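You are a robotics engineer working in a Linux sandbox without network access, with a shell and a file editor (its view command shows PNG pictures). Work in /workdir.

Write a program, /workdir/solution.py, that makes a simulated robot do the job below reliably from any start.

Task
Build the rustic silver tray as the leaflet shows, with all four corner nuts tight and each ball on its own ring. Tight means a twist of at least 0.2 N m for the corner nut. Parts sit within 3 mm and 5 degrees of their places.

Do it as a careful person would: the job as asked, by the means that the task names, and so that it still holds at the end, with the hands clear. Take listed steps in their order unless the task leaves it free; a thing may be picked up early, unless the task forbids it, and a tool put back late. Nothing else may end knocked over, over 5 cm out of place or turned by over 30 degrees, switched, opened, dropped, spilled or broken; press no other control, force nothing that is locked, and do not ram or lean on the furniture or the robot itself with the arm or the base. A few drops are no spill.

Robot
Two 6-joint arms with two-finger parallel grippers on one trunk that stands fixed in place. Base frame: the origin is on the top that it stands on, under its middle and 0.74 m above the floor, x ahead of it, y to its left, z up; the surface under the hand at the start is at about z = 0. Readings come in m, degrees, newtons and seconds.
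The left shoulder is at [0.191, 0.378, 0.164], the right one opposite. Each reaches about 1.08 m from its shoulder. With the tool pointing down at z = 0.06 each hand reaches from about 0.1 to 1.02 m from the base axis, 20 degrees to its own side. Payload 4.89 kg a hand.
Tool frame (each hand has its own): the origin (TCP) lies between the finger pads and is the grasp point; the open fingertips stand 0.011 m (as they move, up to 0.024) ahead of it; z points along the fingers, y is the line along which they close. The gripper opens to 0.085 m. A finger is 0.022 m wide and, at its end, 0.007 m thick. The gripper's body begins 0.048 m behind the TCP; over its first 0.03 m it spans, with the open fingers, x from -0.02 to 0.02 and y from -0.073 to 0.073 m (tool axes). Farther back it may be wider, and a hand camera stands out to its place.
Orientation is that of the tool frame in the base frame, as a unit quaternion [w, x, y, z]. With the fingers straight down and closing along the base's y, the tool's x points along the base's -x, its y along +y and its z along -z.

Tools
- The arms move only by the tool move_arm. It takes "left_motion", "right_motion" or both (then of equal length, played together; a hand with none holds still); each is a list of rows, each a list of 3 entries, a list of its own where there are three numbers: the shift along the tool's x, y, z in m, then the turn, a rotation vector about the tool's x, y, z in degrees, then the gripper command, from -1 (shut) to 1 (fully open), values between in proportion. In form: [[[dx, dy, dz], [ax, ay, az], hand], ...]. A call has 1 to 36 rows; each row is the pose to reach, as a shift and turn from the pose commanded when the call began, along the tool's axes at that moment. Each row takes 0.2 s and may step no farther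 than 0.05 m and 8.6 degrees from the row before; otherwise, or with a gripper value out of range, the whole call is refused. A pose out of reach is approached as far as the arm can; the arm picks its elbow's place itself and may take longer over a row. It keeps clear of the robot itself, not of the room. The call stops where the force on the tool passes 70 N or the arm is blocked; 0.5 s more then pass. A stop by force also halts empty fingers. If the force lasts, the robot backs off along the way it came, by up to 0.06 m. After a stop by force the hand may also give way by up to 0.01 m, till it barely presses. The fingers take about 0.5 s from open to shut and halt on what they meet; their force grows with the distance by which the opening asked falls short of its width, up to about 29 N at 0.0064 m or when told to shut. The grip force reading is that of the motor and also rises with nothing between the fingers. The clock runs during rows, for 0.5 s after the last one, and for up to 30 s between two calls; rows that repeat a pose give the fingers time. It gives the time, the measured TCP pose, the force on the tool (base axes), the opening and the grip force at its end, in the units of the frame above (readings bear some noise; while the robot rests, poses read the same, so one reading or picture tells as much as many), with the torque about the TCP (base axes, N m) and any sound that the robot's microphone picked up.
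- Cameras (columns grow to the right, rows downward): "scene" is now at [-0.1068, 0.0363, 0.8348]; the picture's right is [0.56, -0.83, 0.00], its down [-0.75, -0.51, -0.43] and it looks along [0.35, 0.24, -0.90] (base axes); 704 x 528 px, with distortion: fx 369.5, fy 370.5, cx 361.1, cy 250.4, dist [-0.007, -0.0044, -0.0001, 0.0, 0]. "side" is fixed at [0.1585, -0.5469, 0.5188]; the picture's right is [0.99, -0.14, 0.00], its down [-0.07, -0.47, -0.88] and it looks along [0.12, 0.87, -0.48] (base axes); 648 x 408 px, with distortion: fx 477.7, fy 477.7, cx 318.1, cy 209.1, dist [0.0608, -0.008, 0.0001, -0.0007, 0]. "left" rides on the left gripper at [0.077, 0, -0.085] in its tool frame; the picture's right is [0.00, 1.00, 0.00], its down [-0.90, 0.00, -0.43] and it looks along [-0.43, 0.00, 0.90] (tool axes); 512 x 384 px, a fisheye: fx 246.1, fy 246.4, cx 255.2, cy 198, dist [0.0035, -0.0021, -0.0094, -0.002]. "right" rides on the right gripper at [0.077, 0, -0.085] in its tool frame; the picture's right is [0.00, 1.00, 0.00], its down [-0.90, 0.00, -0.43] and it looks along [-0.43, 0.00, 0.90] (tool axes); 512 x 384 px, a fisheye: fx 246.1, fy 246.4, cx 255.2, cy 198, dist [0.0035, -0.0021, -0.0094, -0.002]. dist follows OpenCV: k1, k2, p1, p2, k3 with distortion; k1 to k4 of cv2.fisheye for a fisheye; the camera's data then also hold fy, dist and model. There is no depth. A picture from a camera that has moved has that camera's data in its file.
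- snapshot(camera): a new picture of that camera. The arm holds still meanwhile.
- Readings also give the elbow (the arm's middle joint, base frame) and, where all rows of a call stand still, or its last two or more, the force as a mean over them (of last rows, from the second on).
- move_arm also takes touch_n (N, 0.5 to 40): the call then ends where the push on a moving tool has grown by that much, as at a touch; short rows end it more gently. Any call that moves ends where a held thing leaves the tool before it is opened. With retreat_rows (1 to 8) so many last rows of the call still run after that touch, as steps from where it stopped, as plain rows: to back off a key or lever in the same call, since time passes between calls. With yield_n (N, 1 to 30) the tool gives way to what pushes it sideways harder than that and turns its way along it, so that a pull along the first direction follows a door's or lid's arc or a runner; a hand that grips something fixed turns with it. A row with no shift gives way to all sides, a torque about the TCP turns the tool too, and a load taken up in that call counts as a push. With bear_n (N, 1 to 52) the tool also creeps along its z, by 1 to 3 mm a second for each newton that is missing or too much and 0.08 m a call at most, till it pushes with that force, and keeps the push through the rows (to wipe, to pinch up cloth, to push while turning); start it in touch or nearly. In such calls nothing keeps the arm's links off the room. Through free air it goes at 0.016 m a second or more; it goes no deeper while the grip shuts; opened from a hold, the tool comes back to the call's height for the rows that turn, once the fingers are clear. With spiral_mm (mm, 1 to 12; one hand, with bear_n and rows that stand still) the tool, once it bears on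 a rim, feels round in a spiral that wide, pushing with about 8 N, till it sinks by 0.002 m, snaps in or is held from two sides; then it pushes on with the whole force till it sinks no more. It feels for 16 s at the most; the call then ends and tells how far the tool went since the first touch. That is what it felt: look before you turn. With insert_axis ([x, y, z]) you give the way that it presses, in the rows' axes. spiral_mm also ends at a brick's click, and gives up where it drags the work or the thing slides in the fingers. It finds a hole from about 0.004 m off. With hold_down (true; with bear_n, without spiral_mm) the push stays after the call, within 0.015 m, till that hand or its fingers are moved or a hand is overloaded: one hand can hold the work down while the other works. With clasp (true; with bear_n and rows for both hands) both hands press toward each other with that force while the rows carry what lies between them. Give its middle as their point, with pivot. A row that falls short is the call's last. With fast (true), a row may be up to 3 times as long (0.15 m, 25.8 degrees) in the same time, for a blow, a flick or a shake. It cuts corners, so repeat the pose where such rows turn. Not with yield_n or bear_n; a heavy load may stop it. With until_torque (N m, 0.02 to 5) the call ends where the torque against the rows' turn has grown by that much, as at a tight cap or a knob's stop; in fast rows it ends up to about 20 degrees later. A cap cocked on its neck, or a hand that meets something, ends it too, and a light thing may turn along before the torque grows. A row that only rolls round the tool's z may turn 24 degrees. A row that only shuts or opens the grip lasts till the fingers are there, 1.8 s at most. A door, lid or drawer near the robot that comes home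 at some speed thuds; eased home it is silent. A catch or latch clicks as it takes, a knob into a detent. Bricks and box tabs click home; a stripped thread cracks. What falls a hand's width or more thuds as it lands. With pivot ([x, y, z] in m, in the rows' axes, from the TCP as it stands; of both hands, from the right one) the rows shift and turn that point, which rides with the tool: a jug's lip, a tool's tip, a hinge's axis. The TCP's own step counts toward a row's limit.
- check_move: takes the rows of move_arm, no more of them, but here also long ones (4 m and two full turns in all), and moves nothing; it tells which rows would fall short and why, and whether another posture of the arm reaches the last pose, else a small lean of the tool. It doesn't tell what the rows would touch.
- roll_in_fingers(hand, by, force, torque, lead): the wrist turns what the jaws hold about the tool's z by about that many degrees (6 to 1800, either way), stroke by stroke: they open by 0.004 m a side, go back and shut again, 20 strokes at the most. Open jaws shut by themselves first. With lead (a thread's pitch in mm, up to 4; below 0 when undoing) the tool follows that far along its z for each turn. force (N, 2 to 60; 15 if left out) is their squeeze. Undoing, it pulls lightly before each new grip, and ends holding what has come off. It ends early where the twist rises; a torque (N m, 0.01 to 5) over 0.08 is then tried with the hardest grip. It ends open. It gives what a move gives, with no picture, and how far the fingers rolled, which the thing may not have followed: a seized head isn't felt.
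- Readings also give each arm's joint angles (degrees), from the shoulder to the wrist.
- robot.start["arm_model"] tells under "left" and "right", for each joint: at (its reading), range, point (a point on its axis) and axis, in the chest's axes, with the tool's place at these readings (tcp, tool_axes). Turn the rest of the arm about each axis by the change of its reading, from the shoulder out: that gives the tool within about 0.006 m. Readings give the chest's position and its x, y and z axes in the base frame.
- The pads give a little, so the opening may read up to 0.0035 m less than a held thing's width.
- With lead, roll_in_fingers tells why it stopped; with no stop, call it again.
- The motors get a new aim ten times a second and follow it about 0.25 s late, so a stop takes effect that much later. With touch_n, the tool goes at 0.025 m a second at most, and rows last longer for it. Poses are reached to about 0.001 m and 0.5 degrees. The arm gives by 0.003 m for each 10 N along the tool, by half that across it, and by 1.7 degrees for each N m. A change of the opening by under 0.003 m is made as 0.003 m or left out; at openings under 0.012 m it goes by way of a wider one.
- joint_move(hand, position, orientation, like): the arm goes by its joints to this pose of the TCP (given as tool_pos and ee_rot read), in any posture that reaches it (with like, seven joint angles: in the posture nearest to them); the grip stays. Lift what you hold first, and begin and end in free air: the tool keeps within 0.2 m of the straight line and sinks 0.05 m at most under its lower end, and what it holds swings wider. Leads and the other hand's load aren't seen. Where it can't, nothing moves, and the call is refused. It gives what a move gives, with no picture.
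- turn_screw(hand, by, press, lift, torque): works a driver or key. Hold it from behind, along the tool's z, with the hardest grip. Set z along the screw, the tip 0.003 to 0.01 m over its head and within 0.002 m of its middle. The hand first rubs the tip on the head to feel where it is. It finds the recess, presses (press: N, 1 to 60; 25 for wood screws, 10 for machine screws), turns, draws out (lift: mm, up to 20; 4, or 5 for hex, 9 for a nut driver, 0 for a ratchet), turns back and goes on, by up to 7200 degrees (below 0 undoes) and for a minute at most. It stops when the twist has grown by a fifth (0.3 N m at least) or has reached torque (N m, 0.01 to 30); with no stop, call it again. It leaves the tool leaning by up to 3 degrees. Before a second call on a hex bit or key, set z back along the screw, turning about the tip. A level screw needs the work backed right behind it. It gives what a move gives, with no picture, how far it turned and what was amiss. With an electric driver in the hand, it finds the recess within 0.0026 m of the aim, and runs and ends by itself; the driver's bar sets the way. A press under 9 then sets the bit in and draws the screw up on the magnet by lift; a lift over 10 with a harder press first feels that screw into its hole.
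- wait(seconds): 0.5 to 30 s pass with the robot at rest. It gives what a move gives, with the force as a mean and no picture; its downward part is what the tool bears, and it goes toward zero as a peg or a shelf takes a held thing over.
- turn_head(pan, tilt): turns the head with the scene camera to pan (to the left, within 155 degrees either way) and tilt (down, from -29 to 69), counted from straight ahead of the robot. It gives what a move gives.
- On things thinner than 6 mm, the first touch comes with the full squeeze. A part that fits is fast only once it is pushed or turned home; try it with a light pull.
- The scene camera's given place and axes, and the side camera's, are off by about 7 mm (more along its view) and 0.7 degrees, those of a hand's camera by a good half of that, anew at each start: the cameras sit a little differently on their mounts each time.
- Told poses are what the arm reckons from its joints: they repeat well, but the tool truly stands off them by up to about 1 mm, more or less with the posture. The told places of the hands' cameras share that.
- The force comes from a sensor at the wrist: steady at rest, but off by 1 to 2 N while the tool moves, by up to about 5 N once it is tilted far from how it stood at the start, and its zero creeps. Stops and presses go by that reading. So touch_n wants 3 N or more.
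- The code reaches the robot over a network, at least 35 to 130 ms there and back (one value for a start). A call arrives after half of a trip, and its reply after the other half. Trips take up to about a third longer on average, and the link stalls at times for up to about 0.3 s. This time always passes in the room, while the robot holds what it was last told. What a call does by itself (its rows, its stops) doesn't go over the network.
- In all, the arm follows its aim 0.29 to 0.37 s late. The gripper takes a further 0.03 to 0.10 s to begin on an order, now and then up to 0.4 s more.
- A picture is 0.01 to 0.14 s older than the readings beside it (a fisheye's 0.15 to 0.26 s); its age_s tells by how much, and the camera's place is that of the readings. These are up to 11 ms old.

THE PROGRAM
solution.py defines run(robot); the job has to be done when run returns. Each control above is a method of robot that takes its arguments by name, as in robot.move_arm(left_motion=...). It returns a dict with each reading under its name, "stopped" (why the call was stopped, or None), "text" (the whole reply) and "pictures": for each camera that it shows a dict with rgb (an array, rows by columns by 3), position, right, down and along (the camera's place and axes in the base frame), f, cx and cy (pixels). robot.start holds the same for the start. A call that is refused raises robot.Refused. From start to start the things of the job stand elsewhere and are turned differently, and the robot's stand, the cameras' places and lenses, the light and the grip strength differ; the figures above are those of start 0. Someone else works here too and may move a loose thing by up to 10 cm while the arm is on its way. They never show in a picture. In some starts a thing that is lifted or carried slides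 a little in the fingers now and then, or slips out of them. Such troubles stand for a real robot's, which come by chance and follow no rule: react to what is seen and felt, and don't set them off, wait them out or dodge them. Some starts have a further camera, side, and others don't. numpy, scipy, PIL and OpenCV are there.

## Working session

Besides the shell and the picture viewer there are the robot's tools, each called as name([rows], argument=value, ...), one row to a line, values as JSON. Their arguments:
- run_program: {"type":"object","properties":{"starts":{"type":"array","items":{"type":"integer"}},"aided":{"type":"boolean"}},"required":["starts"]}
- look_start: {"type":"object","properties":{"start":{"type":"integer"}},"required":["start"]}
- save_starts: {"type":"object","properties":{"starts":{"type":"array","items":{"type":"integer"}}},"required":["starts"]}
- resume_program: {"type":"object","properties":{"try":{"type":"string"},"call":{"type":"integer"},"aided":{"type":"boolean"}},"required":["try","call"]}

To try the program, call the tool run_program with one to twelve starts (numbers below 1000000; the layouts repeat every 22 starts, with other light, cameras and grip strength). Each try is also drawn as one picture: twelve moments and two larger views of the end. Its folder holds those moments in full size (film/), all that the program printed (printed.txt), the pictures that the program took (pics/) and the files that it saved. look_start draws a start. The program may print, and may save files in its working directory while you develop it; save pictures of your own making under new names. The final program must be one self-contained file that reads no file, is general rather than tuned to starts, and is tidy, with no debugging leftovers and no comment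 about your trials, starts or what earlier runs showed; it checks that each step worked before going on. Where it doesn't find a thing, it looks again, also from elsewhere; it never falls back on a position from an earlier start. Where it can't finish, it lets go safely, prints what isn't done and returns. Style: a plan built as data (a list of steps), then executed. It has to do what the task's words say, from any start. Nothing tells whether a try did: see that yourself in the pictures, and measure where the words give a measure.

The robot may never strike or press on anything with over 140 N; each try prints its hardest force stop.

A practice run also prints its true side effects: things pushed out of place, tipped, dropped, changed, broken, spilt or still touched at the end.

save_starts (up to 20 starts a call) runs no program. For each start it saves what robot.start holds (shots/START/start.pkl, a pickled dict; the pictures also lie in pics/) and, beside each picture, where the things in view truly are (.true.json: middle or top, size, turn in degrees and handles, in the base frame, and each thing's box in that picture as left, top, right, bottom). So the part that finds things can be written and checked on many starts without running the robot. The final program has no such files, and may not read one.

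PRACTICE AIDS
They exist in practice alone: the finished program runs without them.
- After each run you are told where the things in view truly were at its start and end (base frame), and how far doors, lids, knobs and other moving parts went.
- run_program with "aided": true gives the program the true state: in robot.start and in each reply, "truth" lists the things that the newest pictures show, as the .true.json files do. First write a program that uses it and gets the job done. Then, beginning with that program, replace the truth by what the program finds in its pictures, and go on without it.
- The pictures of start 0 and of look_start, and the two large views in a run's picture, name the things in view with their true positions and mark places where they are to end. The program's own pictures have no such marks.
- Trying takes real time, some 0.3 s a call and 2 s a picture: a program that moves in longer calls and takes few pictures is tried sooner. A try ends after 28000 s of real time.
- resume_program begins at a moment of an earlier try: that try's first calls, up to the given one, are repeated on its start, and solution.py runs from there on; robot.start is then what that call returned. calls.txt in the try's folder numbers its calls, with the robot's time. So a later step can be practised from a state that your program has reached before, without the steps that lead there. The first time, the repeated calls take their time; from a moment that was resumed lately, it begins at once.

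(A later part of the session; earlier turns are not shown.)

```bash
cd /workdir && cat src/2_vision.py
```

```text
# ---------------------------------------------------------------- seeing

def sample(image, pixels):
    """The image's values at these (column, row) places."""
    places = pixels.reshape(len(pixels), -1, 2).astype(np.float32)
    values = cv2.remap(image, places, None, cv2.INTER_LINEAR)
    return values.reshape(pixels.shape[:-1] + image.shape[2:])


def colour_size(change):
    """The size of changes in red, green and blue; hue counts for more than brightness."""
    light = change.mean(axis=-1, keepdims=True)
    return np.linalg.norm(light + 2.5 * (change - light), axis=-1) / np.sqrt(3)


def is_colour(tones, colour):
    low, high = COLOURS[colour]
    return ((tones > low) & (tones < high)).all(axis=-1)


class View:
    """One picture of a hand camera. The mount is that camera's correction, shared by its views."""

    def __init__(self, picture, tool, gap, mount):
        self.lens, self.tool, self.mount = picture, tool, mount
        axes = np.array([picture['right'], picture['down'], picture['along']], float).T
        self.told = shift(*picture['position'])
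        self.told[:3, :3] = Rotation.from_matrix(axes).as_matrix()
        rgb = picture['rgb'].astype(np.float32) + 4
        rows, columns = np.indices(rgb.shape[:2])
        lit = np.hypot(columns - picture['cx'], rows - picture['cy']) < 1.05 * picture['f']
        self.clear = cv2.erode(lit.astype(np.uint8), np.ones((5, 5), np.uint8), borderValue=0)
        for points in gripper_boxes(gap):
            self.hide(apply(tool, points))
        logs = np.log(cv2.GaussianBlur(rgb, (0, 0), 0.8))
        seen = logs[self.clear > 0]
        warmth = seen[:, 0] - seen[:, 2]
        wooden = (warmth > np.percentile(warmth, 92) - 0.15) & (seen[:, 1] > np.percentile(seen[:, 1], 35))
        wood = np.median(seen[wooden] if wooden.any() else seen, axis=0)
        self.image = rgb / np.exp(wood)
        red, green, blue = np.moveaxis(logs - wood, 2, 0)
        self.tones = np.dstack([(red + green + blue) / 3, red - green, green - blue])

    def camera(self):
        return self.told @ twist(self.mount)

    def project(self, points, camera=None):
        x, y, z = np.moveaxis(apply(inverse(self.camera() if camera is None else camera), points), -1, 0)
        aside = np.hypot(x, y) + 1e-12
        angle = np.minimum(np.arctan2(aside, z), 1.4)
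        scale = angle * np.polyval([*self.lens['dist'][::-1], 1], angle ** 2) / aside
        return np.stack([self.lens['f'] * x * scale + self.lens['cx'], self.lens['fy'] * y * scale + self.lens['cy']], -1)

    def hide(self, points):
        """Marks the convex body with these corners as standing in the way."""
        rim = self.project(silhouette(points, self.camera()[:3, 3], 120)[0])
        polygon = [np.round(rim).astype(np.int32)]
        cv2.fillPoly(self.clear, polygon, 0)
        cv2.polylines(self.clear, polygon, True, 0, 7)

    def without(self, things, above=0.0):
        """This view, with the places of these things left out, as far as they stand above a height."""
        view = copy.copy(self)
        view.clear = self.clear.copy()
        for hull in (hull for thing in things for hull in hulls(thing)):
            if hull[:, 2].max() > above + 0.002:
                view.hide(np.maximum(hull, [-9, -9, above]))
        return view

    def shows(self, pixels):
        return sample(self.clear, pixels) > 0

    def edges(self, pose, curve, window):
        """Looks across each point of a posed curve for the likeliest edge within so many pixels."""
        points, tangents, excess = curve
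        pixels = self.project(apply(pose, points))
        along = unit(self.project(apply(pose, points + tangents * 1e-4)) - pixels)
        inward = along[:, ::-1] * [-1, 1]
        steps = np.arange(-window - 1, window + 1.01, 0.25)
        line = pixels[:, None] + steps[:, None] * inward[:, None]
        before, middle, after = (sample(self.image, line + k * along[:, None]) for k in (-1, 0, 1))
        profile, steps = (before + middle + after) / 3, steps[4:-4]
        change = profile[:, 8:] - profile[:, :-8]
        slope, drift = colour_size(change), colour_size((after - before)[:, 4:-4])
        belief = np.where((change * excess[:, None]).sum(axis=2) < 0, 0.3, 1.0) * slope ** 2 / (slope ** 2 + 3 * drift ** 2 + 1e-9)
        best = (np.arange(len(points)), np.argmax(slope * belief * np.exp(-0.5 * (steps / window) ** 2), axis=1))
        crest = np.maximum(slope - 0.6 * slope[best][:, None], 0) * (abs(steps - steps[best[1], None]) < 1.3)
        offsets = crest @ steps / (crest.sum(axis=1) + 1e-9)
        contrast = slope[best] / (profile[:, 4:-4].mean(axis=2)[best] + 0.1)
        strength = np.clip((contrast - 0.03) / 0.09, 0, 1) * belief[best]
        return pixels + offsets[:, None] * inward, inward, offsets, strength, self.shows(pixels)

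    def outline(self, thing):
        """The thing's groups of edges, in its own frame, as they face this camera."""
        return edges_of(thing, apply(inverse(thing.pose), self.camera()[:3, 3]))

    def shares(self, thing):
        """For each of the thing's groups of edges, how well it is found, from 0 to 1; nan if it is out of view."""
        shares = []
        for curve in self.outline(thing):
            offsets, strength, shown = self.edges(thing.pose, curve, 2)[2:] if len(curve[0]) else np.zeros((3, 1))
            shares.append(np.mean((strength * np.exp(-(offsets / 1.8) ** 2))[shown]) if shown.mean() > 0.3 else np.nan)
        return np.array(shares)

    def tones_at(self, points):
        pixels = self.project(points)
        return sample(self.tones, pixels)[self.shows(pixels)]

    def has_colours(self, thing):
        for points, colour in patches(thing.kind):
            tones = self.tones_at(apply(thing.pose, points))
            if len(tones) < 3 or not is_colour(np.median(tones, axis=0), colour):
                return False
        return True

    def rate(self, thing):
        """How surely the picture shows the whole thing at its pose, from 0 to 1."""
        shown = self.shows(self.project(apply(thing.pose, join(self.outline(thing))[0]))).mean()
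        return self.has_colours(thing) * match(thing, [self]) * min(1.0, shown / 0.75)

    def stands_out(self, thing):
        """Whether a thing's surroundings are other than pale, as those of a print on the leaflet are."""
        around = self.tones_at(apply(thing.pose, circle(thing.kind.length / 2 + 0.008, thing.kind.height / 2)[0]))
        return len(around) > 8 and is_colour(around, 'pale').mean() < 0.3


def match(thing, views):
    """How well the thing's edges are found where the views show them, from 0 to 1."""
    groups = np.transpose([view.shares(thing) for view in views])
    shares = [np.nanmean(group) for group in groups if not np.isnan(group).all()]
    if len(shares) < (1 if thing.kind.length < 0.1 else 2):
        return 0.0
    return np.median(shares) if thing.kind is TRAY else (np.mean(shares) + min(shares)) / 2


def fit(thing, views, spread, windows=(6, 4, 2, 2), mount_spread=(0,) * 6):
    """Returns the thing moved till its outline lies on the edges in the views.

    The spread tells how far its pose may be off, along and about its own axes.
    With a mount_spread, the mount of the one camera that took the views is corrected as well.
    """
    start, first_mount = thing.pose, views[0].mount.copy()
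    scale = np.r_[spread, mount_spread]
    values, free = np.zeros(12), np.flatnonzero(scale)
    for window in windows:
        found = []
        for view in views:
            curve = join(view.outline(thing))
            pixels, normals, _, strength, shown = view.edges(thing.pose, curve, window)
            found.append((curve[0], pixels, normals, strength * shown))

        def misses(trial):
            pose, remount = start @ twist(trial[:6] * scale[:6]), (trial - values)[6:] * scale[6:]
            seen = [view.project(apply(pose, edges[0]), view.told @ twist(view.mount + remount))
                    for view, edges in zip(views, found)]
            return np.concatenate([((place - edges[1]) * edges[2]).sum(axis=1) for place, edges in zip(seen, found)])

        miss = misses(values)
        slopes = np.stack([(misses(values + 1e-3 * np.eye(12)[k]) - miss) / 1e-3 for k in free], axis=1)
        trust, step = np.concatenate([edges[3] for edges in found]), np.zeros(len(free))
        for width in window * np.array([1.0, 0.5, 0.3, 0.2, 0.2]):
            weights = trust / (1 + ((miss + slopes @ step) / width) ** 2) / (0.6 * window) ** 2
            step = -np.linalg.solve(slopes.T * weights @ slopes + np.eye(len(free)),
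                                    slopes.T @ (weights * miss) + values[free])
        values[free] += step
        views[0].mount[:] = first_mount + values[6:] * scale[6:]
        thing = replace(thing, pose=start @ twist(values[:6] * scale[:6]))
    return replace(thing, score=match(thing, views))


def best_fit(thing, changes, views, *settings):
    """The best of the fits that begin at these changes of the thing's pose; the first is favoured."""
    fits = [fit(replace(thing, pose=thing.pose @ change), views, *settings) for change in changes]
    return max(fits, key=lambda found: found.score + 0.03 * (found is fits[0]))


def refit(thing, views, spread):
    """The better of a fit that keeps to the nearest edges and one that looks farther afield."""
    return max((fit(thing, views, spread, windows) for windows in ((2, 2, 2), (6, 4, 2, 2))), key=lambda found: found.score)


def moved_lengthwise(thing, views, reach):
    """A long thing, shifted along its length to where it matches best."""
    moves = (replace(thing, pose=thing.pose @ shift(x)) for x in np.arange(-reach, reach + 0.001, 0.002))
    return max(moves, key=lambda moved: match(moved, views))


def lying_spread(kind):
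    """How far a first guess at a lying part's pose may be off."""
    if kind.shape in ('floor', 'tray'):
        return [0.01, 0.01, 0.001, 0, 0, 4]
    if is_round(kind):
        return [0.01, 0.01, 0.003, 0, 0, 0]
    return [0.01, 0.01, 0.003, 0, 2, 4] if kind.length > 0.1 else [0.01, 0.01, 0.003, 0, 0, 10]


def distinct_yaws(kind):
    """The turns about the upright under which a part has to be looked for."""
    if is_round(kind):
        return np.zeros(1)
    widest = 180 if kind.upright is HANDLE else 90
    return np.arange(-widest, widest, 2 if kind.length > 0.1 else 10)


def level_grid(middle, across):
    """The points of a square, level grid round a middle."""
    return np.stack(np.broadcast_arrays(across[:, None], across, 0.0), axis=-1) + middle


def edge_field(image, blur, faint):
    """The edges in an image as complex numbers: twice their direction, and a size that nears 1 unless they are faint."""
    image = cv2.GaussianBlur(np.float32(image), (0, 0), blur)
    down, right = (cv2.Sobel(image, cv2.CV_32F, *order) / 8 for order in ((0, 1), (1, 0)))
    field = ((down + 1j * right) ** 2).sum(axis=2).astype(np.complex64)
    return field / (abs(field) + faint ** 2)


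def guesses(view, thing, radius):
    """Level poses within the radius of the thing's, where edges run as its own do seen from above."""
    kind = thing.kind
    cell = 0.002 if kind.length > 0.1 else 0.001
    size = fft.next_fast_len(int((2 * radius + kind.length + 0.02) / cell))
    points, tangents, _ = join(edges_of(thing, np.array([0, 0, 9.0])))
    across = (np.arange(size) - size // 2) * cell
    z = thing.pose[2, 3]
    ground = level_grid(thing.pose[:3, 3] + [0, 0, np.median(points[:, 2])], across)
    pixels = view.project(ground)
    field = edge_field(sample(view.tones, pixels) * [1, 2.5, 2.5], 0.001 / cell, 15 * cell) * view.shows(pixels)
    blur = np.exp(-2 * (np.pi * 0.001 * fft.fftfreq(size, cell)) ** 2).astype(np.float32)
    spectrum = fft.fft2(field) * blur[:, None] * blur
    best, yaws = np.zeros((size, size), np.float32), np.zeros((size, size))
    for yaw in yaw_of(thing.pose) + distinct_yaws(kind):
        cells = np.round(apply(turn(z=yaw), points)[:, :2] / cell).astype(int) % size
        runs = apply(turn(z=yaw), tangents)
        stencil = np.zeros((size, size), np.complex64)
        np.add.at(stencil, tuple(cells.T), -(runs[:, 0] + 1j * runs[:, 1]) ** 2 / len(points))
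        match = fft.ifft2(spectrum * fft.fft2(stencil).conj()).real
        yaws[match > best] = yaw
        best = np.maximum(best, match)
    best *= np.hypot(across[:, None], across) < radius
    peaks = np.argwhere((best > 0.15) & (best == cv2.dilate(best, np.ones((9, 9), np.uint8))))
    peaks = sorted(map(tuple, peaks), key=lambda peak: -best[peak])[:40]
    return [shift(*ground[peak][:2], z) @ turn(z=yaws[peak]) for peak in peaks]


def overlap(thing, other):
    """Whether two things claim the same spot."""
    for first, second in ((thing, other), (other, thing)):
        x, y, z = apply(inverse(first.pose), second.pose[:3, 3])
        along = abs(first.pose[:3, 0] @ second.pose[:3, 0]) > 0.97 or min(first.kind.length, second.kind.length) < 0.1
        if along and abs(x) < first.kind.length / 2 and abs(y) < max(0.011, first.kind.width / 2) and abs(z) < 0.02:
            return True
    return False


def distinct(things):
    """The things, best first, less those that only explain a better one's spot."""
    kept = []
    for thing in sorted(things, key=lambda thing: -thing.score - 0.3 * (has_bar(thing.kind) or thing.kind.shape == 'ball')):
        if not any(overlap(thing, other) for other in kept):
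            kept.append(thing)
    return kept


def sure(thing, allowance=0.0):
    """Whether a thing matches well enough; less will do where it is expected anyway."""
    least = {NUT: 0.36, RING: 0.5, TRAY: 0.45}.get(part_of(thing.kind), 0.55)
    return thing.score > max(least - allowance, 0.36)


def likely(view, kind, middle, radius, count):
    """The likeliest few guesses at a kind that have its colours."""
    things = (Thing(kind, pose) for pose in guesses(view, Thing(kind, middle), radius))
    return list(itertools.islice(filter(view.has_colours, things), count))


def detect(view, thing, radius):
    """All that the view shows of the thing's kind within the radius of its pose."""
    found = []
    for pose in guesses(view, thing, radius):
        guess = replace(thing, pose=pose)
        if view.has_colours(guess):
            guess = fit(guess, [view], lying_spread(thing.kind))
            found.append(replace(guess, score=view.rate(guess)))
    return distinct(filter(sure, found))


def on_bench(view, kinds, middle, radius):
    """The parts of these kinds that a view shows standing on the bench near a spot."""
    return [thing for kind in kinds for thing in detect(view, Thing(kind, shift(*middle, MAT_TOP)), radius)]


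def nut_likeness(view, middle, poses):
    """How like a cap nut the view is, by shading and by edges, for each pose and each shift by whole millimetres.

    Returns these likenesses, and how much of the nut the view would show at each shift.
    """
    reach, size = 9, 45
    ground = level_grid(middle, np.arange(-reach - size // 2, reach + size // 2 + 1) * 0.001)
    pixels, eye, core = view.project(ground), view.camera()[:3, 3], ground[reach:-reach, reach:-reach]
    inside = np.linalg.norm(np.cross(core - middle, unit(middle - eye)), axis=-1) < 0.018
    tones = sample(view.tones, pixels) * np.float32([1, 1.5, 1.5])
    shown, tones, edges = (np.lib.stride_tricks.sliding_window_view(image, (size, size), (0, 1))[..., inside]
                           for image in (view.shows(pixels)[..., None], tones, edge_field(tones, 0.7, 0.03)))
    tones = (tones - (tones * shown).sum(axis=-1, keepdims=True) / (shown.sum(axis=-1, keepdims=True) + 1)) * shown
    edges = edges * shown[:, :, 0]
    renders = [render_nut(pose, eye, core) for pose in poses]
    shades = np.array([cv2.GaussianBlur(np.float32(np.dstack(render[:2])), (0, 0), 0.8)[inside] for render in renders])
    shades = np.linalg.qr(shades - shades.mean(axis=1, keepdims=True))[0]
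    facets = unit(np.array([edge_field(render[2], 0.7, 0.1)[inside] for render in renders]))
    explained = (np.tensordot(np.float32(tones), shades, (3, 1)) ** 2).sum(axis=(2, 4))
    shading = explained / ((tones ** 2).sum(axis=(2, 3))[..., None] + 0.04 ** 2 * inside.sum())
    return (shading + 2 * (unit(edges) @ facets.conj().T).real) / 3, shown.mean(axis=-1)


def measure_nut(point, views):
    """The cap nut near a point, in the way of lying that the views bear out best."""
    found = []
    for z in (0.0, MAT_TOP, FLOOR.height):
        nuts = [Thing(kind, shift(*point, z) @ turn(z=yaw))
                for kind in ways_to_lie(NUT) for yaw in range(0, 30 if is_round(kind) else 360, 12)]
        poses = [nut.pose @ stance(nut.kind) for nut in nuts]
        maps = [nut_likeness(view, np.r_[point, z + 0.013], poses) for view in views]
        scores = sum(likeness * shown for likeness, shown in maps) / np.maximum(sum(shown for _, shown in maps), 0.8 + 0.1 * len(views))
        *cell, index = np.unravel_index(scores.argmax(), scores.shape)
        spot = shift(*(point + 0.001 * (np.array(cell) - len(scores) // 2)), z)
        kind = nuts[index].kind
        found.append(Thing(kind, spot if is_round(kind) else spot @ turn(z=yaw_of(nuts[index].pose)), scores.max()))
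    return max(found, key=lambda nut: nut.score)


def detect_nuts(views, middle, radius):
    """All the cap nuts that the views show near a spot, however they lie."""
    points = []
    for view in views:
        for guess in likely(view, NUT, shift(*middle, MAT_TOP), radius, 8):
            if all(np.linalg.norm(guess.pose[:2, 3] - point) > 0.006 for point in points):
                points.append(guess.pose[:2, 3])
    nuts = (measure_nut(point, views) for point in points)
    return distinct(nut for nut in nuts if sure(nut) and any(view.has_colours(nut) for view in views))


def measure(thing, views):
    """The thing fitted to views from several sides, in all the ways in which it can lie askew."""
    kind = thing.kind
    if part_of(kind) is NUT:
        nut = measure_nut(thing.pose[:2, 3], views)
        return replace(refit(nut, views, [0.002, 0.002, 0.003, 0, 0, 0]), score=nut.score) if nut.kind is NUT else nut
    if kind.length < 0.1:
        return refit(thing, views, [0.005, 0.005, 0.005, 0, 0, 0 if is_round(kind) else 10])
    middle, spread = shift(z=kind.height / 2), [0.005, 0.005, 0.005, 10, 6, 3]
    rolls = [middle @ turn(x=roll) @ inverse(middle) for roll in (0, -22, 22)]
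    return max(best_fit(thing, rolls, views, spread), fit(thing, views, spread, (2, 2, 2)), key=lambda found: found.score)


def detect_anywhere(views, kind, middle, radius):
    """All that several views show of a kind near a spot, on the bench or propped up by other things."""
    long, found = kind.length > 0.1, []
    spread = [0.01, 0.01, 0.015, 0, 8 * long, 0 if is_round(kind) else 5]
    pitches = [turn(y=pitch) for pitch in ((0, -12, 12) if long else (0,))]
    for index, z in itertools.product(range(len(views)), (MAT_TOP, 0.03, 0.055)):
        for guess in likely(views[index], kind, shift(*middle, z), radius, 4):
            guess = best_fit(guess, pitches, [views[index], views[index - 1]], spread, (12, 8, 4, 2))
            if long:
                guess = moved_lengthwise(guess, [views[index]], 0.03)
            if guess.score > 0.25 and not any(overlap(guess, other) and other.score > guess.score for other in found):
                guess = measure(guess, views)
                found.append(replace(guess, score=np.mean(sorted(view.rate(guess) for view in views)[1:])))
    return distinct(filter(sure, found))
```

```bash
cd /workdir && cat src/3_arm.py src/4_grips.py
```

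```text
# ---------------------------------------------------------------- the arms

SIDES = {'left': 1, 'right': -1}
DOWN = turn(y=180)
SHOULDER_HEIGHT, UPPER_ARM, FOREARM, ARM_LENGTH = 0.164, 0.425, 0.392, 0.8165
WRIST_ASIDE, WRIST_AHEAD, HAND_LENGTH = 0.134, 0.1, 0.242
SHOULDER_SWEEP = 0.19
CAMERA_PLACE = [0.077, 0.0, -0.085]
FULL_GAP = 0.085
STILL_ROWS = 3


class Trouble(Exception):
    """A step did not go as planned; the message says how."""


class Arm:
    """One arm with its gripper and camera. The readings are shared between the two arms."""

    def __init__(self, robot, hand, readings):
        self.robot, self.hand, self.readings = robot, hand, readings
        self.side = SIDES[hand]
        self.base = np.array(robot.start['arm_model'][hand]['point'][0][:2])
        self.mount = np.zeros(6)
        self.opening = FULL_GAP
        self.held = None
        self.aim = None
        self.mishaps = []

    @property
    def tool(self):
        w, x, y, z = self.readings[self.hand + '_ee_rot']
        pose = shift(*self.readings[self.hand + '_tool_pos'])
        pose[:3, :3] = Rotation.from_quat([x, y, z, w]).as_matrix()
        return pose

    @property
    def gap(self):
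        return self.readings[self.hand + '_finger_gap']

    @property
    def torque(self):
        """The torque about the upright with which the hand is turning something clockwise."""
        return self.readings[self.hand + '_moment'][2]

    @property
    def weight(self):
        return -self.readings[self.hand + '_wrist_force'][2]

    def load(self):
        """The held part, in the base frame."""
        return self.held.moved(self.tool)

    def heading(self, point):
        """The direction of the arm's plane when the wrist stands over this point."""
        x, y = point[:2] - self.base
        return np.degrees(np.arctan2(y, x) + self.side * np.arcsin(min(1.0, WRIST_ASIDE / np.hypot(x, y))))

    def posture(self, tool):
        """For a tool pose: the heading, how far out and up from the shoulder the forearm ends, and the wrist's roll."""
        wrist = tool[:3, 3] - HAND_LENGTH * tool[:3, 2]
        heading = self.heading(wrist)
        ahead, aside = turn(z=heading)[:3, :2].T
        link = unit(np.cross(tool[:3, 2], aside))
        end = wrist - WRIST_AHEAD * link - [*self.base, SHOULDER_HEIGHT]
        roll = np.degrees(np.arctan2(-link @ tool[:3, 1], -link @ tool[:3, 0]))
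        return heading, end @ ahead, end[2], roll

    def leeway(self, tool):
        """How far a pose is from the limits of reach and roll, the own shoulder, the mast and the other arm."""
        heading, out, up, roll = self.posture(tool)
        span = np.hypot(out, up)
        rise = np.arctan2(up, out) + np.arccos(np.clip((UPPER_ARM ** 2 + span ** 2 - FOREARM ** 2) / (2 * UPPER_ARM * span), -1, 1))
        elbow = self.base + turn(z=heading)[:2, :2] @ [UPPER_ARM * np.cos(rise), -self.side * WRIST_ASIDE]
        flange, tip, camera = apply(tool, [[0, 0, -0.2], [0, 0, 0], CAMERA_PLACE])[:, :2]
        nearest = np.interp(tool[2, 3], [0.035, 0.085], [0.247, 0.226]) + 0.0005 * tilt_of(tool)
        other_base = self.base * [1, -1]
        return min(ARM_LENGTH - span,
                   up + SHOULDER_HEIGHT - 0.14,
                   (171 - abs(roll)) / 1000,
                   np.linalg.norm(flange - self.base) - nearest,
                   np.linalg.norm(elbow) - 0.072,
                   min(np.linalg.norm(tip), np.linalg.norm(flange)) - 0.1,
                   min(np.linalg.norm(tip - other_base), np.linalg.norm(flange - other_base)) - 0.145,
                   np.linalg.norm(camera - other_base) - 0.1)

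    def room(self, tool, points):
        """How far points that the tool carries stay from the mast and the shoulders, seen from above."""
        shoulder = self.base + turn(z=self.posture(tool)[0])[:2, :2] @ [0, -self.side * WRIST_ASIDE]
        columns = [(self.base, 0.11), (shoulder, 0.12), (self.base * [1, -1], SHOULDER_SWEEP + 0.02), (np.zeros(2), 0.09)]
        return min(np.linalg.norm(points[:, :2] - middle, axis=1).min() - radius for middle, radius in columns)

    def raised(self, tool, height):
        """The pose moved straight up or down to the height, or as high as the arm reaches."""
        _, out, up, _ = self.posture(tool)
        room = np.sqrt(max((ARM_LENGTH - 0.002) ** 2 - out ** 2, 0.0)) - up
        return shift(z=min(height - tool[2, 3], room)) @ tool

    def play(self, path, openings=None, **options):
        """Moves through these poses, one row each. Returns why it stopped, or None."""
        start, self.aim = self.tool, path[-1]
        openings = [self.opening] * len(path) if openings is None else openings
        for first in range(0, len(path), 36):
            steps = [untwist(inverse(start) @ pose) for pose in path[first:first + 36]]
            rows = [[step[:3].tolist(), step[3:].tolist(), 2 * opening / FULL_GAP - 1]
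                    for step, opening in zip(steps, openings[first:])]
            try:
                self.readings.update(self.robot.move_arm(**{self.hand + '_motion': rows}, **options))
            except self.robot.Refused as refusal:
                raise Trouble(f'a move of the {self.hand} arm was refused: {refusal}') from refusal
            start, self.opening = path[first + len(rows) - 1], openings[first + len(rows) - 1]
            if self.readings['stopped']:
                break
        return self.readings['stopped']

    def follow(self, path):
        """Moves through free air and comes to rest."""
        stopped = self.play(path + [path[-1]] * STILL_ROWS)
        miss = untwist(inverse(self.tool) @ path[-1])
        if stopped or np.linalg.norm(miss[:3]) > 0.02 or np.linalg.norm(miss[3:]) > 4:
            raise Trouble(f'the {self.hand} arm did not get to {path[-1][:3, 3].round(3)}: {stopped or "it fell short"}')

    def go(self, goal):
        self.follow(line(self.tool, goal))

    def swing(self, goal, height):
        """The way from above the tool to above a goal: round the arm's base, and no farther ahead than its ends."""
        ends = [self.raised(pose, max(height, pose[2, 3])) for pose in (self.tool, goal)]
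        ahead = max(ends[0][0, 3], ends[1][0, 3], self.base[0] + 0.33) - self.base[0]

        def polar(pose):
            x, y = pose[:2, 3] - self.base
            lean = untwist(inverse(turn(z=yaw_of(pose)) @ DOWN) @ pose)[3:]
            roll = self.posture(pose)[3]
            return np.r_[np.arctan2(y, x), np.hypot(x, y), max(height, pose[2, 3]),
                         roll + wrap(yaw_of(pose) - self.heading(pose[:3, 3]) - roll), lean]

        first, last = polar(ends[0]), polar(ends[1])

        def between(share):
            bearing, radius, z, roll, *lean = first + (last - first) * share
            wide = min(0.33, min(first[1], last[1]) + 0.2 * abs(last[0] - first[0]) + 0.001 * abs(last[3] - first[3]))
            radius += max(0.0, wide - radius) * min(1.0, 4 * share, 4 - 4 * share)
            radius = min(radius, ahead / max(np.cos(bearing), 1e-3))
            point = self.base + radius * np.array([np.cos(bearing), np.sin(bearing)])
            return self.raised(shift(*point, z) @ turn(z=roll + self.heading(point)) @ DOWN @ turn(*lean), z)

        return [between(share) for share in np.linspace(0, 1, 121)]

    def travel(self, goal, height=0.2):
        """Rises, swings over to the goal, and comes down."""
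        swing = self.swing(goal, height)
        self.follow(thin(line(self.tool, swing[0], 0.01) + swing + line(swing[-1], goal, 0.01), self.tool))

    def settle(self, goal, within, points=((0, 0, 0),)):
        """Brings these points of the tool closely to where the goal has them, coming in from a little above."""
        for _ in range(4):
            if np.linalg.norm((apply(self.tool, points) - apply(goal, points)) * [1, 1, 0.3], axis=1).max() < within:
                break
            detour = shift(z=0.006) @ goal
            self.follow(line(self.tool, detour) + [detour, goal])

    def lower(self, goal, touch=4.0):
        """Moves slowly to the pose, but stops at a touch. Returns whether it touched."""
        return bool(self.play(line(self.tool, goal, 0.004) + [goal], touch_n=touch))

    def bear_down(self, path):
        """Presses lightly downward while the hand moves through these poses."""
        self.play(path, bear_n=4, insert_axis=(-self.tool[2, :3]).tolist())

    def feel_round(self):
        """Bears down while the hand goes round in shrinking circles."""
        radii = np.linspace(0.0025, 0, 24)
        self.bear_down([shift(*turn(z=60 * k)[:2, 0] * radius) @ self.tool for k, radius in enumerate(radii)])

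    def set_opening(self, opening):
        self.play([self.tool] * 3, [opening] * 3)

    def park(self):
        """Turns the arm to the back, so that its shoulder leaves the bench to the other arm."""
        point = self.base + 0.48 * turn(z=150 * self.side)[:2, 0]
        goal = shift(*point, 0.3) @ turn(z=self.heading(point)) @ DOWN
        if apart(self.tool, goal) > 0.03:
            self.travel(goal, 0.3)

    def look(self):
        picture = self.robot.snapshot(camera=self.hand)['pictures'][self.hand]
        return View(picture, self.tool, self.gap, self.mount)


def line(start, goal, stride=0.04):
    """The poses of a straight move, in steps that one row may take."""
    change = untwist(inverse(start) @ goal)
    count = int(max(np.linalg.norm(change[:3]) / stride, np.linalg.norm(change[3:]) / 8)) + 1
    return [start @ twist(change * k / count) for k in range(1, count + 1)]


def thin(path, start):
    """The fewest of a path's closely spaced poses that rows can follow."""
    kept = [start]
    for pose, following in zip(path, path[1:]):
        step = untwist(inverse(kept[-1]) @ following)
        if np.linalg.norm(step[:3]) > 0.045 or np.linalg.norm(step[3:]) > 8:
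            kept += line(kept[-1], pose, 0.046)
    return kept[1:] + line(kept[-1], path[-1], 0.046)


# ---------------------------------------------------------------- choosing a grip

def blocks(thing):
    """Rounded boxes (pose, half sizes, rounding) that cover a thing."""
    kind = thing.kind
    if kind.upright:
        return blocks(Thing(kind.upright, thing.pose @ stance(kind)))
    middle = thing.pose @ shift(z=kind.height / 2)
    if is_round(kind):
        return [(middle, [0, 0, 0], kind.width / 2)]
    found = [(middle, [kind.length / 2, kind.width / 2, kind.height / 2], 0.0)]
    if kind is HANDLE:
        found.append((thing.pose @ shift(z=BAR_HEIGHT - 0.012), [BAR_HALF, 0, 0.012], BAR_RADIUS))
    if kind.shape in ('floor', 'tray'):
        found = [(thing.pose @ shift(*post), [0, 0, POST_TOP - POST_RADIUS], POST_RADIUS) for post in POSTS]
    return found


class Obstacles:
    def __init__(self, things, extra=()):
        poses, halves, roundings = zip(*[block for thing in things for block in blocks(thing)], *extra)
        self.frames, self.halves, self.roundings = inverse(poses), np.array(halves), np.array(roundings)

    def distance(self, points):
        """The least distance of the points from the obstacles; below zero one is inside."""
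        local = points @ self.frames[:, :3, :3].transpose(0, 2, 1) + self.frames[:, None, :3, 3]
        beyond = abs(local) - self.halves[:, None]
        distances = np.linalg.norm(np.maximum(beyond, 0), axis=2) + np.minimum(beyond.max(axis=2), 0)
        return (distances - self.roundings[:, None]).min()


@functools.lru_cache
def hand_points(gap):
    """Points all over the gripper, its camera and the wrist, in the tool frame."""
    solids = gripper_boxes(gap) + [box([0.06, -0.02, -0.11], [0.095, 0.02, -0.07]),
                                   box([-0.035, -0.035, -0.28], [0.035, 0.035, -0.12])]
    return np.vstack([np.vstack([solid, (solid[:4] + solid[4:]) / 2, (solid[::2] + solid[1::2]) / 2]) for solid in solids])


def is_lopsided(kind):
    return kind.upright in (NUT, HANDLE) and not is_round(kind)


def grips(kind):
    """Ways to hold a part: (cost, the tool's pose in the part's frame)."""
    offsets = {0.28: [0.045, 0.03, 0.06, 0.0], 0.18: [0.0, -0.015, 0.015]}.get(kind.length, [0.0])
    if kind.shape == 'ball' or kind.upright is NUT:
        middle, lowest = kind.height / 2, kind.height / 2 - (0.008 if kind.upright else 0.012)
    elif kind.upright:
        middle, lowest = kind.height - 0.007, kind.height - 0.013
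    else:
        middle, lowest = 0.007, 0.003 if kind is NUT else 0.001
    facings = (0, 180) if is_lopsided(kind) else (0,)
    for offset, facing, lean in itertools.product(offsets, facings, (0, 12, -12, 24, -24, 34)):
        depth = (middle - lowest - 0.011 * abs(np.sin(np.radians(lean)))) / np.cos(np.radians(lean))
        grip = shift(offset, 0, middle) @ turn(z=facing) @ turn(x=180) @ turn(y=lean) @ shift(z=depth - finger_reach(kind.width))
        yield 0.08 * abs(lean) + 15 * abs(offset - offsets[0]), grip


def spins(kind):
    """The turns about its upright axis under which a part looks the same."""
    step = 15 if is_round(kind) else 360 if is_lopsided(kind) else 180
    return [turn(z=angle) for angle in range(0, 360, step)]


def landings(kind, spot):
    """The poses in which a part can be let go at a spot; a toppled one falls upright the last bit by itself.

    A cap nut that has rolled far over is turned back in stages, by way of the other poses in which it rests.
    """
    angles = {None: [0], NUT: [28, 90, 121, 180], HANDLE: [28]}.get(kind.upright, [45])
    return [spot @ spin @ tipped(part_of(kind), angle) @ inverse(stance(kind))
            for angle in angles if angle <= kind.tip for spin in spins(part_of(kind))]


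def awkwardness(kind, goal, tool):
    """The cost of leaving a part on the bench in the goal's pose, with the tool in its pose."""
    tip = np.degrees(np.arccos(np.clip((goal @ stance(kind))[2, 2], -1, 1)))
    drop = off_the_bench(tool, opening_to_leave(kind), 0.0)[2, 3] - tool[2, 3]
    return 0.1 * tilt_of(tool) + 0.2 * max(0.0, tip - 45) + (np.inf if drop > 0.012 else 0.0)


def off_the_bench(tool, gap, top):
    """The tool's pose, lifted if need be so that the fingers clear a top of this height."""
    return shift(z=max(0.0, top + 0.001 - apply(tool, hand_points(gap))[:, 2].min())) @ tool


def strain(arm, tool, gap, obstacles):
    """The cost of coming straight down to a pose with the fingers this wide; infinite if it can't be done."""
    leeway = min(arm.leeway(tool), arm.leeway(shift(z=max(0.03, 0.115 - tool[2, 3])) @ tool))
    room = obstacles.distance(apply(tool, hand_points(gap))) if leeway > 0 else -1.0
    if room < -0.002:
        return np.inf
    mishaps = sum(apart(tool, other) < 0.09 and abs(wrap(yaw_of(tool) - yaw_of(other))) < 45 for other in arm.mishaps)
    return 400 * max(0.0, 0.007 - room) + 10 * max(0.0, 0.03 - room) + 100 * max(0.0, 0.012 - leeway) + 1.5 * mishaps


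def opening_to_take(kind):
    return kind.width + 0.014


def opening_to_leave(kind):
    return kind.width + 0.008


def holding_frame(thing):
    """The frame in which a lying part is gripped. The jaws follow half of a slat's roll and undo the rest."""
    roll = np.degrees(np.arcsin(thing.pose[2, 1]))
    middle = shift(z=thing.kind.height / 2)
    return thing.pose @ middle @ turn(x=-roll / 2) @ inverse(middle)


@dataclass
class Route:
    """How one arm takes a thing, under which spin and by which grip, and the pose in which it leaves it."""
    cost: float
    arm: Arm
    thing: Thing
    spin: np.ndarray
    grip: np.ndarray
    goal: np.ndarray

    def taking(self):
        """The tool's pose at the pick."""
        return off_the_bench(holding_frame(self.thing) @ self.spin @ self.grip, opening_to_take(self.thing.kind), 0.0)


def best_route(arms, thing, goals, at_pick, at_goal, drawback):
    """The cheapest way for one arm to bring a thing to one of the goals, or None."""
    kind, frame, routes = thing.kind, holding_frame(thing), []
    for arm, (cost, grip) in itertools.product(arms, grips(kind)):
        if routes and cost > min(route.cost for route in routes):
            continue
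        picks = [strain(arm, frame @ spin @ grip, opening_to_take(kind), at_pick) + 0.002 * abs(yaw_of(frame @ spin @ grip))
                 for spin in spins(kind)]
        if min(picks) < np.inf:
            places = [strain(arm, goal @ grip, opening_to_leave(kind), at_goal) + drawback(arm, goal, goal @ grip)
                      for goal in goals]
            cost += min(picks) + min(places) + 2 * apart(goals[0], shift(*arm.base))
            routes.append(Route(cost, arm, thing, spins(kind)[np.argmin(picks)], grip, goals[np.argmin(places)]))
    return min((route for route in routes if route.cost < np.inf), key=lambda route: route.cost, default=None)
```

```bash
cd /workdir && cat src/5_bench.py
```

```text
# ---------------------------------------------------------------- what is on the bench

KIT = {LONG_SLAT: 4, SHORT_SLAT: 2, HANDLE: 2, NUT: 4, RING: 4,
       WHITE_BALL: 1, LARGE_BALL: 1, SMALL_BALL: 1, GOLD_BALL: 1}
BARE_PEGS = tuple(Thing(PEG, shift(*peg, FLOOR.height)) for peg in PEGS)
MAP_CELL, MAP_CORNER = 0.004, np.array([0.0, -1.0])
HOVER_HEIGHT = 0.15
MOUNT_SPREAD = [0.003, 0.003, 0.005, 0.4, 0.4, 0.4]


class Bench:
    """Finds the tray and the loose parts, and keeps track of them."""

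    def __init__(self, robot):
        readings = dict(robot.start)
        self.arms = [Arm(robot, hand, readings) for hand in SIDES]
        self.tray = None
        self.mounted = []
        self.loose = []
        self.refuted = []
        self.free_map = None
        self.back = 0.7
        self.ends = (-1.0, 1.0)

    def use(self, arm):
        for other in self.arms:
            if other is not arm:
                other.park()
        return arm

    def built(self):
        """The parts on the tray, in the base frame."""
        return [thing.moved(self.tray.pose) for thing in self.mounted]

    def mount(self, thing):
        """Notes a part as built in."""
        self.set_mounted(self.mounted + [thing.moved(inverse(self.tray.pose))])
        self.loose = [other for other in self.loose if self.could_be_loose(other)]

    def set_mounted(self, things):
        """With parts on it, the tray is seen by its pegs, and once rings hide these, by the top of its frame."""
        rim = tuple(thing for thing in things if thing.kind.shape in ('slat', 'nut') and thing.pose[2, 3] > 0.03)
        marks = rim if any(thing.kind is RING for thing in things) else BARE_PEGS
        self.mounted, self.tray = things, replace(self.tray, kind=TRAY, marks=marks)

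    def known(self, kind):
        """The loose parts of a kind, upright or not."""
        return [thing for thing in self.loose if part_of(thing.kind) is kind]

    def wanted(self, kind):
        """How many parts of a kind are still to be built in."""
        return KIT[kind] - sum(thing.kind is kind for thing in self.mounted)

    def missing(self, kind):
        return self.wanted(kind) > len(self.known(kind))

    def solids(self, things):
        """These things, with the whole tray as far as it is built."""
        boards = (self.tray.pose @ shift(z=FLOOR.height / 2), [FLOOR.length / 2, FLOOR.width / 2, FLOOR.height / 2], 0.0)
        return Obstacles([self.tray, *self.built(), *things], [boards])

    def could_be_loose(self, thing):
        """Whether any of a thing's kind are left, and its spot is not taken by the tray."""
        room = self.solids([]).distance(apply(thing.pose, spine(thing.kind)))
        return self.wanted(part_of(thing.kind)) > 0 and room > (0.008 if part_of(thing.kind) is NUT else 0.002)

    def look_alikes(self, kind):
        """The kind, with the loose ones that might be taken for it."""
        return [other for other in KIT
                if self.wanted(other) and other.colour == kind.colour and (other.length > 0.1) == (kind.length > 0.1)]

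    def on_tray(self, thing):
        over = abs(apply(inverse(self.tray.pose) @ thing.pose, spine(thing.kind))[:, :2])
        return (over < [FLOOR.length / 2 + 0.01, FLOOR.width / 2 + 0.01]).all(axis=1).any()

    def obstacles(self, but=None, signs=False):
        """All known things but one, the leaflet, and if asked the signs behind the mats."""
        extra = [(shift(self.back + 0.025) @ turn(y=31) @ shift(0.05, 0, 0.15), [0.05, 2, 0.16], 0.0)]
        if signs:
            extra.append((shift(self.back + 0.01), [0.01, 2, 0.04], 0.0))
        return Obstacles([self.tray, *self.built(), *(thing for thing in self.loose if thing is not but)], extra)

    def overview(self, arm, pose):
        self.use(arm).opening = FULL_GAP
        arm.travel(arm.raised(pose, pose[2, 3]), pose[2, 3])
        return arm.look()

    def plausible(self, thing, view):
        """Whether a sighting can be a loose part, and is no print, no glint in mid-air and no known illusion."""
        x, y, z = thing.pose[:3, 3]
        within = x < self.back + 0.1 and self.ends[0] < y < self.ends[1] and -0.006 < z < 0.1
        refutals = sum(thing.kind is other.kind and overlap(thing, other) for other in self.refuted)
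        if not within or refutals > 1 or not self.could_be_loose(thing):
            return False
        if thing.kind.length > 0.1:
            return True
        bearers = self.solids([other for other in self.loose if other.kind.length > 0.1 or other.kind is RING])
        rests = z < 0.018 or bearers.distance(thing.pose[None, :3, 3]) < 0.006
        return rests and (view.stands_out(thing) or (bool(self.mounted) and self.on_tray(thing)))

    def note(self, things, view):
        """Adds what was seen in a view to the known loose parts, and returns it."""
        seen = distinct(thing for thing in things if self.plausible(thing, view))
        older = [thing for thing in self.loose
                 if not any(thing.kind.colour == new.kind.colour and overlap(thing, new) for new in seen)]
        self.loose = distinct(older + seen)
        return seen

    def past_tray(self, views, kind):
        """For a small kind, the views less all of the tray that stands higher than it would on the floor."""
        return [view.without([self.tray, *self.built()] * (kind.length < 0.1), FLOOR.height + kind.height) for view in views]

    def verified(self, thing, views, allowance):
        """A thing as it is measured in the views, or None if they don't bear it out."""
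        thing = measure(thing, self.past_tray(views, thing.kind))
        shown = sure(thing, allowance) and any(view.has_colours(thing) for view in views)
        return thing if shown and self.could_be_loose(thing) else None

    def survey(self):
        """Looks along the bench from its middle outward, and calibrates both hand cameras on the floor."""
        views, floors = [], []
        for arm in self.arms:
            for aside in (0.1, 0.3, 0.5, 0.7):
                view = self.overview(arm, shift(0.335, aside * arm.side, 0.3) @ DOWN)
                views.append(view)
                floors += detect(view, Thing(FLOOR, shift(*view.tool[:2, 3]), marks=BARE_PEGS), 0.2)
        if not floors:
            raise Trouble('the floor is not in sight')
        self.tray = distinct(floors)[0]
        for arm in sorted(self.arms, key=lambda arm: -np.linalg.norm(arm.base - self.tray.pose[:2, 3])):
            self.calibrate(arm)
        seen = [thing for view in views for thing in self.note(on_bench(view, KIT, view.tool[:2, 3], 0.23), view)]
        ends = [abs(thing.pose[0, 0]) * LONG_SLAT.length / 2 + thing.pose[0, 3] for thing in seen if thing.kind is LONG_SLAT]
        if not ends:
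            raise Trouble('no long slat is in sight')
        self.back = np.median(ends) + 0.012
        self.map_bench(views)
        seen = distinct(thing for thing in seen
                        if thing.pose[0, 3] < self.back + 0.01 and self.ends[0] < thing.pose[1, 3] < self.ends[1])
        self.loose = [thing for kind, count in KIT.items() for thing in [t for t in seen if t.kind is kind][:count]]

    def views_of_tray(self, arm):
        """Tool poses from which an arm sees the whole tray, from three sides."""
        out = self.tray.pose[:2, 3] - arm.base
        point = arm.base + unit(out) * np.clip(np.linalg.norm(out), 0.3, 0.76)
        over = shift(*point) @ turn(z=np.degrees(np.arctan2(out[1], out[0])))
        return [over @ shift(0, y, z) @ turn(z=yaw) @ DOWN
                for y, z, yaw in ((0.06, 0.2, 0), (0, 0.15, 100), (0, 0.15, -100), (-0.06, 0.2, 0))]

    def calibrate(self, arm):
        """Finds how a hand's camera really sits: where the floor is the same in views from all sides."""
        views = []
        for pose in self.views_of_tray(arm):
            self.use(arm).travel(pose, 0.16)
            views.append(arm.look())
        seen = detect(views[0], self.tray, 0.15)
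        if not seen:
            raise Trouble('the floor is no longer where it was')
        spread = [0.01, 0.01, 0, 0, 0, 3]
        floor = fit(seen[0], views, spread, (10, 6, 4, 2, 2), MOUNT_SPREAD)
        floor = fit(replace(floor, pose=level(floor.pose)), views, spread, (4, 2, 2), MOUNT_SPREAD)
        if min(match(floor, [view]) for view in views) < 0.7:
            arm.mount[:] = 0
            raise Trouble(f'the {arm.hand} camera\'s views of the floor disagree')
        self.tray = floor

    def track(self, views):
        """Refines the tray's pose in these views. Returns whether they show it about where it was."""
        if self.tray.marks[0].kind is PEG:
            views = [view.without(self.built() + list(filter(self.on_tray, self.loose))) for view in views]
        tray = refit(self.tray, views, lying_spread(TRAY))
        if not sure(tray) or apart(tray.pose, self.tray.pose) > 0.01:
            return False
        self.tray = replace(tray, pose=level(tray.pose))
        return True

    def spot_tray(self, arm):
        """Looks at the tray from above, from more sides if need be. Returns the view that shows it, or None.

        The pegs' pattern repeats itself, so a tray that has moved has to show itself whole.
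        """
        for pose in self.views_of_tray(arm):
            self.use(arm).travel(pose, 0.3 if arm.held else 0.2)
            view = arm.look().without([arm.load()] if arm.held else [])
            if self.track([view]):
                return view
            for tray in detect(view, self.tray, 0.15):
                if np.sum(view.shares(tray) > 0.35) >= max(4, len(tray.marks) - 1):
                    self.tray = replace(tray, pose=level(tray.pose))
                    return view
        return None

    def find_tray(self, arm):
        view = self.spot_tray(arm)
        if view is None:
            raise Trouble('the tray is not in sight')
        return view

    def look_twice(self, arm, point, yaw=0, height=0.23):
        """Views of a spot from two sides."""
        out = point - arm.base
        point = arm.base + unit(out) * np.clip(np.linalg.norm(out) + 0.03, 0.31, 0.74)
        over = shift(*point, height) @ turn(z=arm.heading(point) + yaw)
        self.use(arm).opening = FULL_GAP
        views = []
        for side in (1, -1):
            arm.travel(arm.raised(over @ shift(0.03 * side, 0.06 * side) @ DOWN, height))
            views.append(arm.look())
        return views

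    def look_round(self, arm, kind, point):
        """Looks from four sides for a part round a spot, however it may lie there, and for its neighbours."""
        views = self.look_twice(arm, point) + self.look_twice(arm, point, 90)
        alikes = self.look_alikes(kind)
        others = on_bench(views[0], [other for other in KIT if self.wanted(other) and other not in alikes], point, 0.16)
        near = [thing for thing in self.loose if apart(thing.pose, shift(*point)) < 0.12]
        self.loose = [thing for thing in self.loose if thing not in near]
        found = [self.verified(thing, views, 0.12 * (thing in near)) for thing in near + list(filter(self.could_be_loose, others))]
        for alike in alikes:
            clear = self.past_tray(views, alike)
            if alike is NUT:
                found += detect_nuts(clear, point, 0.16)
            else:
                found += [thing for way in ways_to_lie(alike) for thing in detect_anywhere(clear, way, point, 0.16)]
        self.note(filter(None, found), views[0])

    def refute(self, arm, thing):
        """Forgets a thing that has proved not to lie as it was seen, and looks round for it."""
        self.loose.remove(thing)
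        self.refuted.append(thing)
        self.look_round(arm, part_of(thing.kind), thing.pose[:2, 3])

    def search(self, kind, last_seen):
        """Looks over the bench, from where a part was last seen outward, till all of its kind are accounted for."""
        points = [np.array([x, y]) for x in (0.2, 0.42) for y in np.arange(self.ends[0] + 0.12, self.ends[1], 0.21)]
        for point in sorted([self.tray.pose[:2, 3], *points], key=lambda point: apart(shift(*point), last_seen)):
            if not self.missing(kind):
                return
            self.look_round(min(self.arms, key=lambda arm: abs(np.linalg.norm(point - arm.base) - 0.45)), kind, point)
        self.refuted = []

    def map_bench(self, views):
        """Notes for each cell of the bench its distance from anything that is neither bare bench nor the floor."""
        cells = np.moveaxis(np.indices((160, 500)), 0, -1) * MAP_CELL + MAP_CORNER
        ground = np.dstack([cells, np.full(cells.shape[:2], MAT_TOP / 2)])
        on_floor = abs(apply(inverse(self.tray.pose), ground)[..., :2])
        free = (on_floor < [FLOOR.length / 2 + 0.006, FLOOR.width / 2 + 0.006]).all(axis=2)
        for view in views:
            pixels = view.project(ground)
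            near = abs(ground[..., 1] - view.tool[1, 3]) < 0.22
            free |= near & view.shows(pixels) & is_colour(sample(view.tones, pixels), 'bench')
        free &= ground[..., 0] < self.back + 0.028
        free = cv2.morphologyEx(free.astype(np.uint8), cv2.MORPH_CLOSE, np.ones((4, 4), np.uint8))
        self.free_map = cv2.distanceTransform(free, cv2.DIST_L2, 5) * MAP_CELL
        bare = ground[self.free_map > 0.015][:, 1]
        self.ends = (min(bare.min(), 0.0) - 0.04, max(bare.max(), 0.0) + 0.04)

    def margin(self, kind, poses):
        """How much free bench there is round a part at each of these poses."""
        grid = [(x * kind.length / 2, y * kind.width / 2, 0, 1) for x in np.linspace(-1, 1, 15) for y in np.linspace(-1, 1, 9)]
        x, y = np.moveaxis((poses[..., :2, :] @ np.transpose(grid) - MAP_CORNER[:, None]) / MAP_CELL, -2, 0)
        return ndimage.map_coordinates(self.free_map, [x, y], order=1).min(axis=-1)


def spine(kind):
    """Points through the middle of a part."""
    reach = max(0.0, kind.length / 2 - 0.02)
    return np.linspace([-reach, 0, kind.height / 2], [reach, 0, kind.height / 2], 25)


def anchors(kind):
    """The points of a part that have to meet the tray: a slat's holes, or the middle."""
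    return [(*hole, 0) for hole in holes(kind)] if kind.shape == 'slat' else [(0, 0, 0)]


def misfit(thing, place):
    """How far, on the level, a part is from a place, whichever way round it lies."""
    points = apply(thing.pose, anchors(thing.kind))[:, :2]
    wanted = apply(place, anchors(thing.kind))[:, :2]
    return min(np.linalg.norm(points - order, axis=1).max() for order in (wanted, wanted[::-1]))
```

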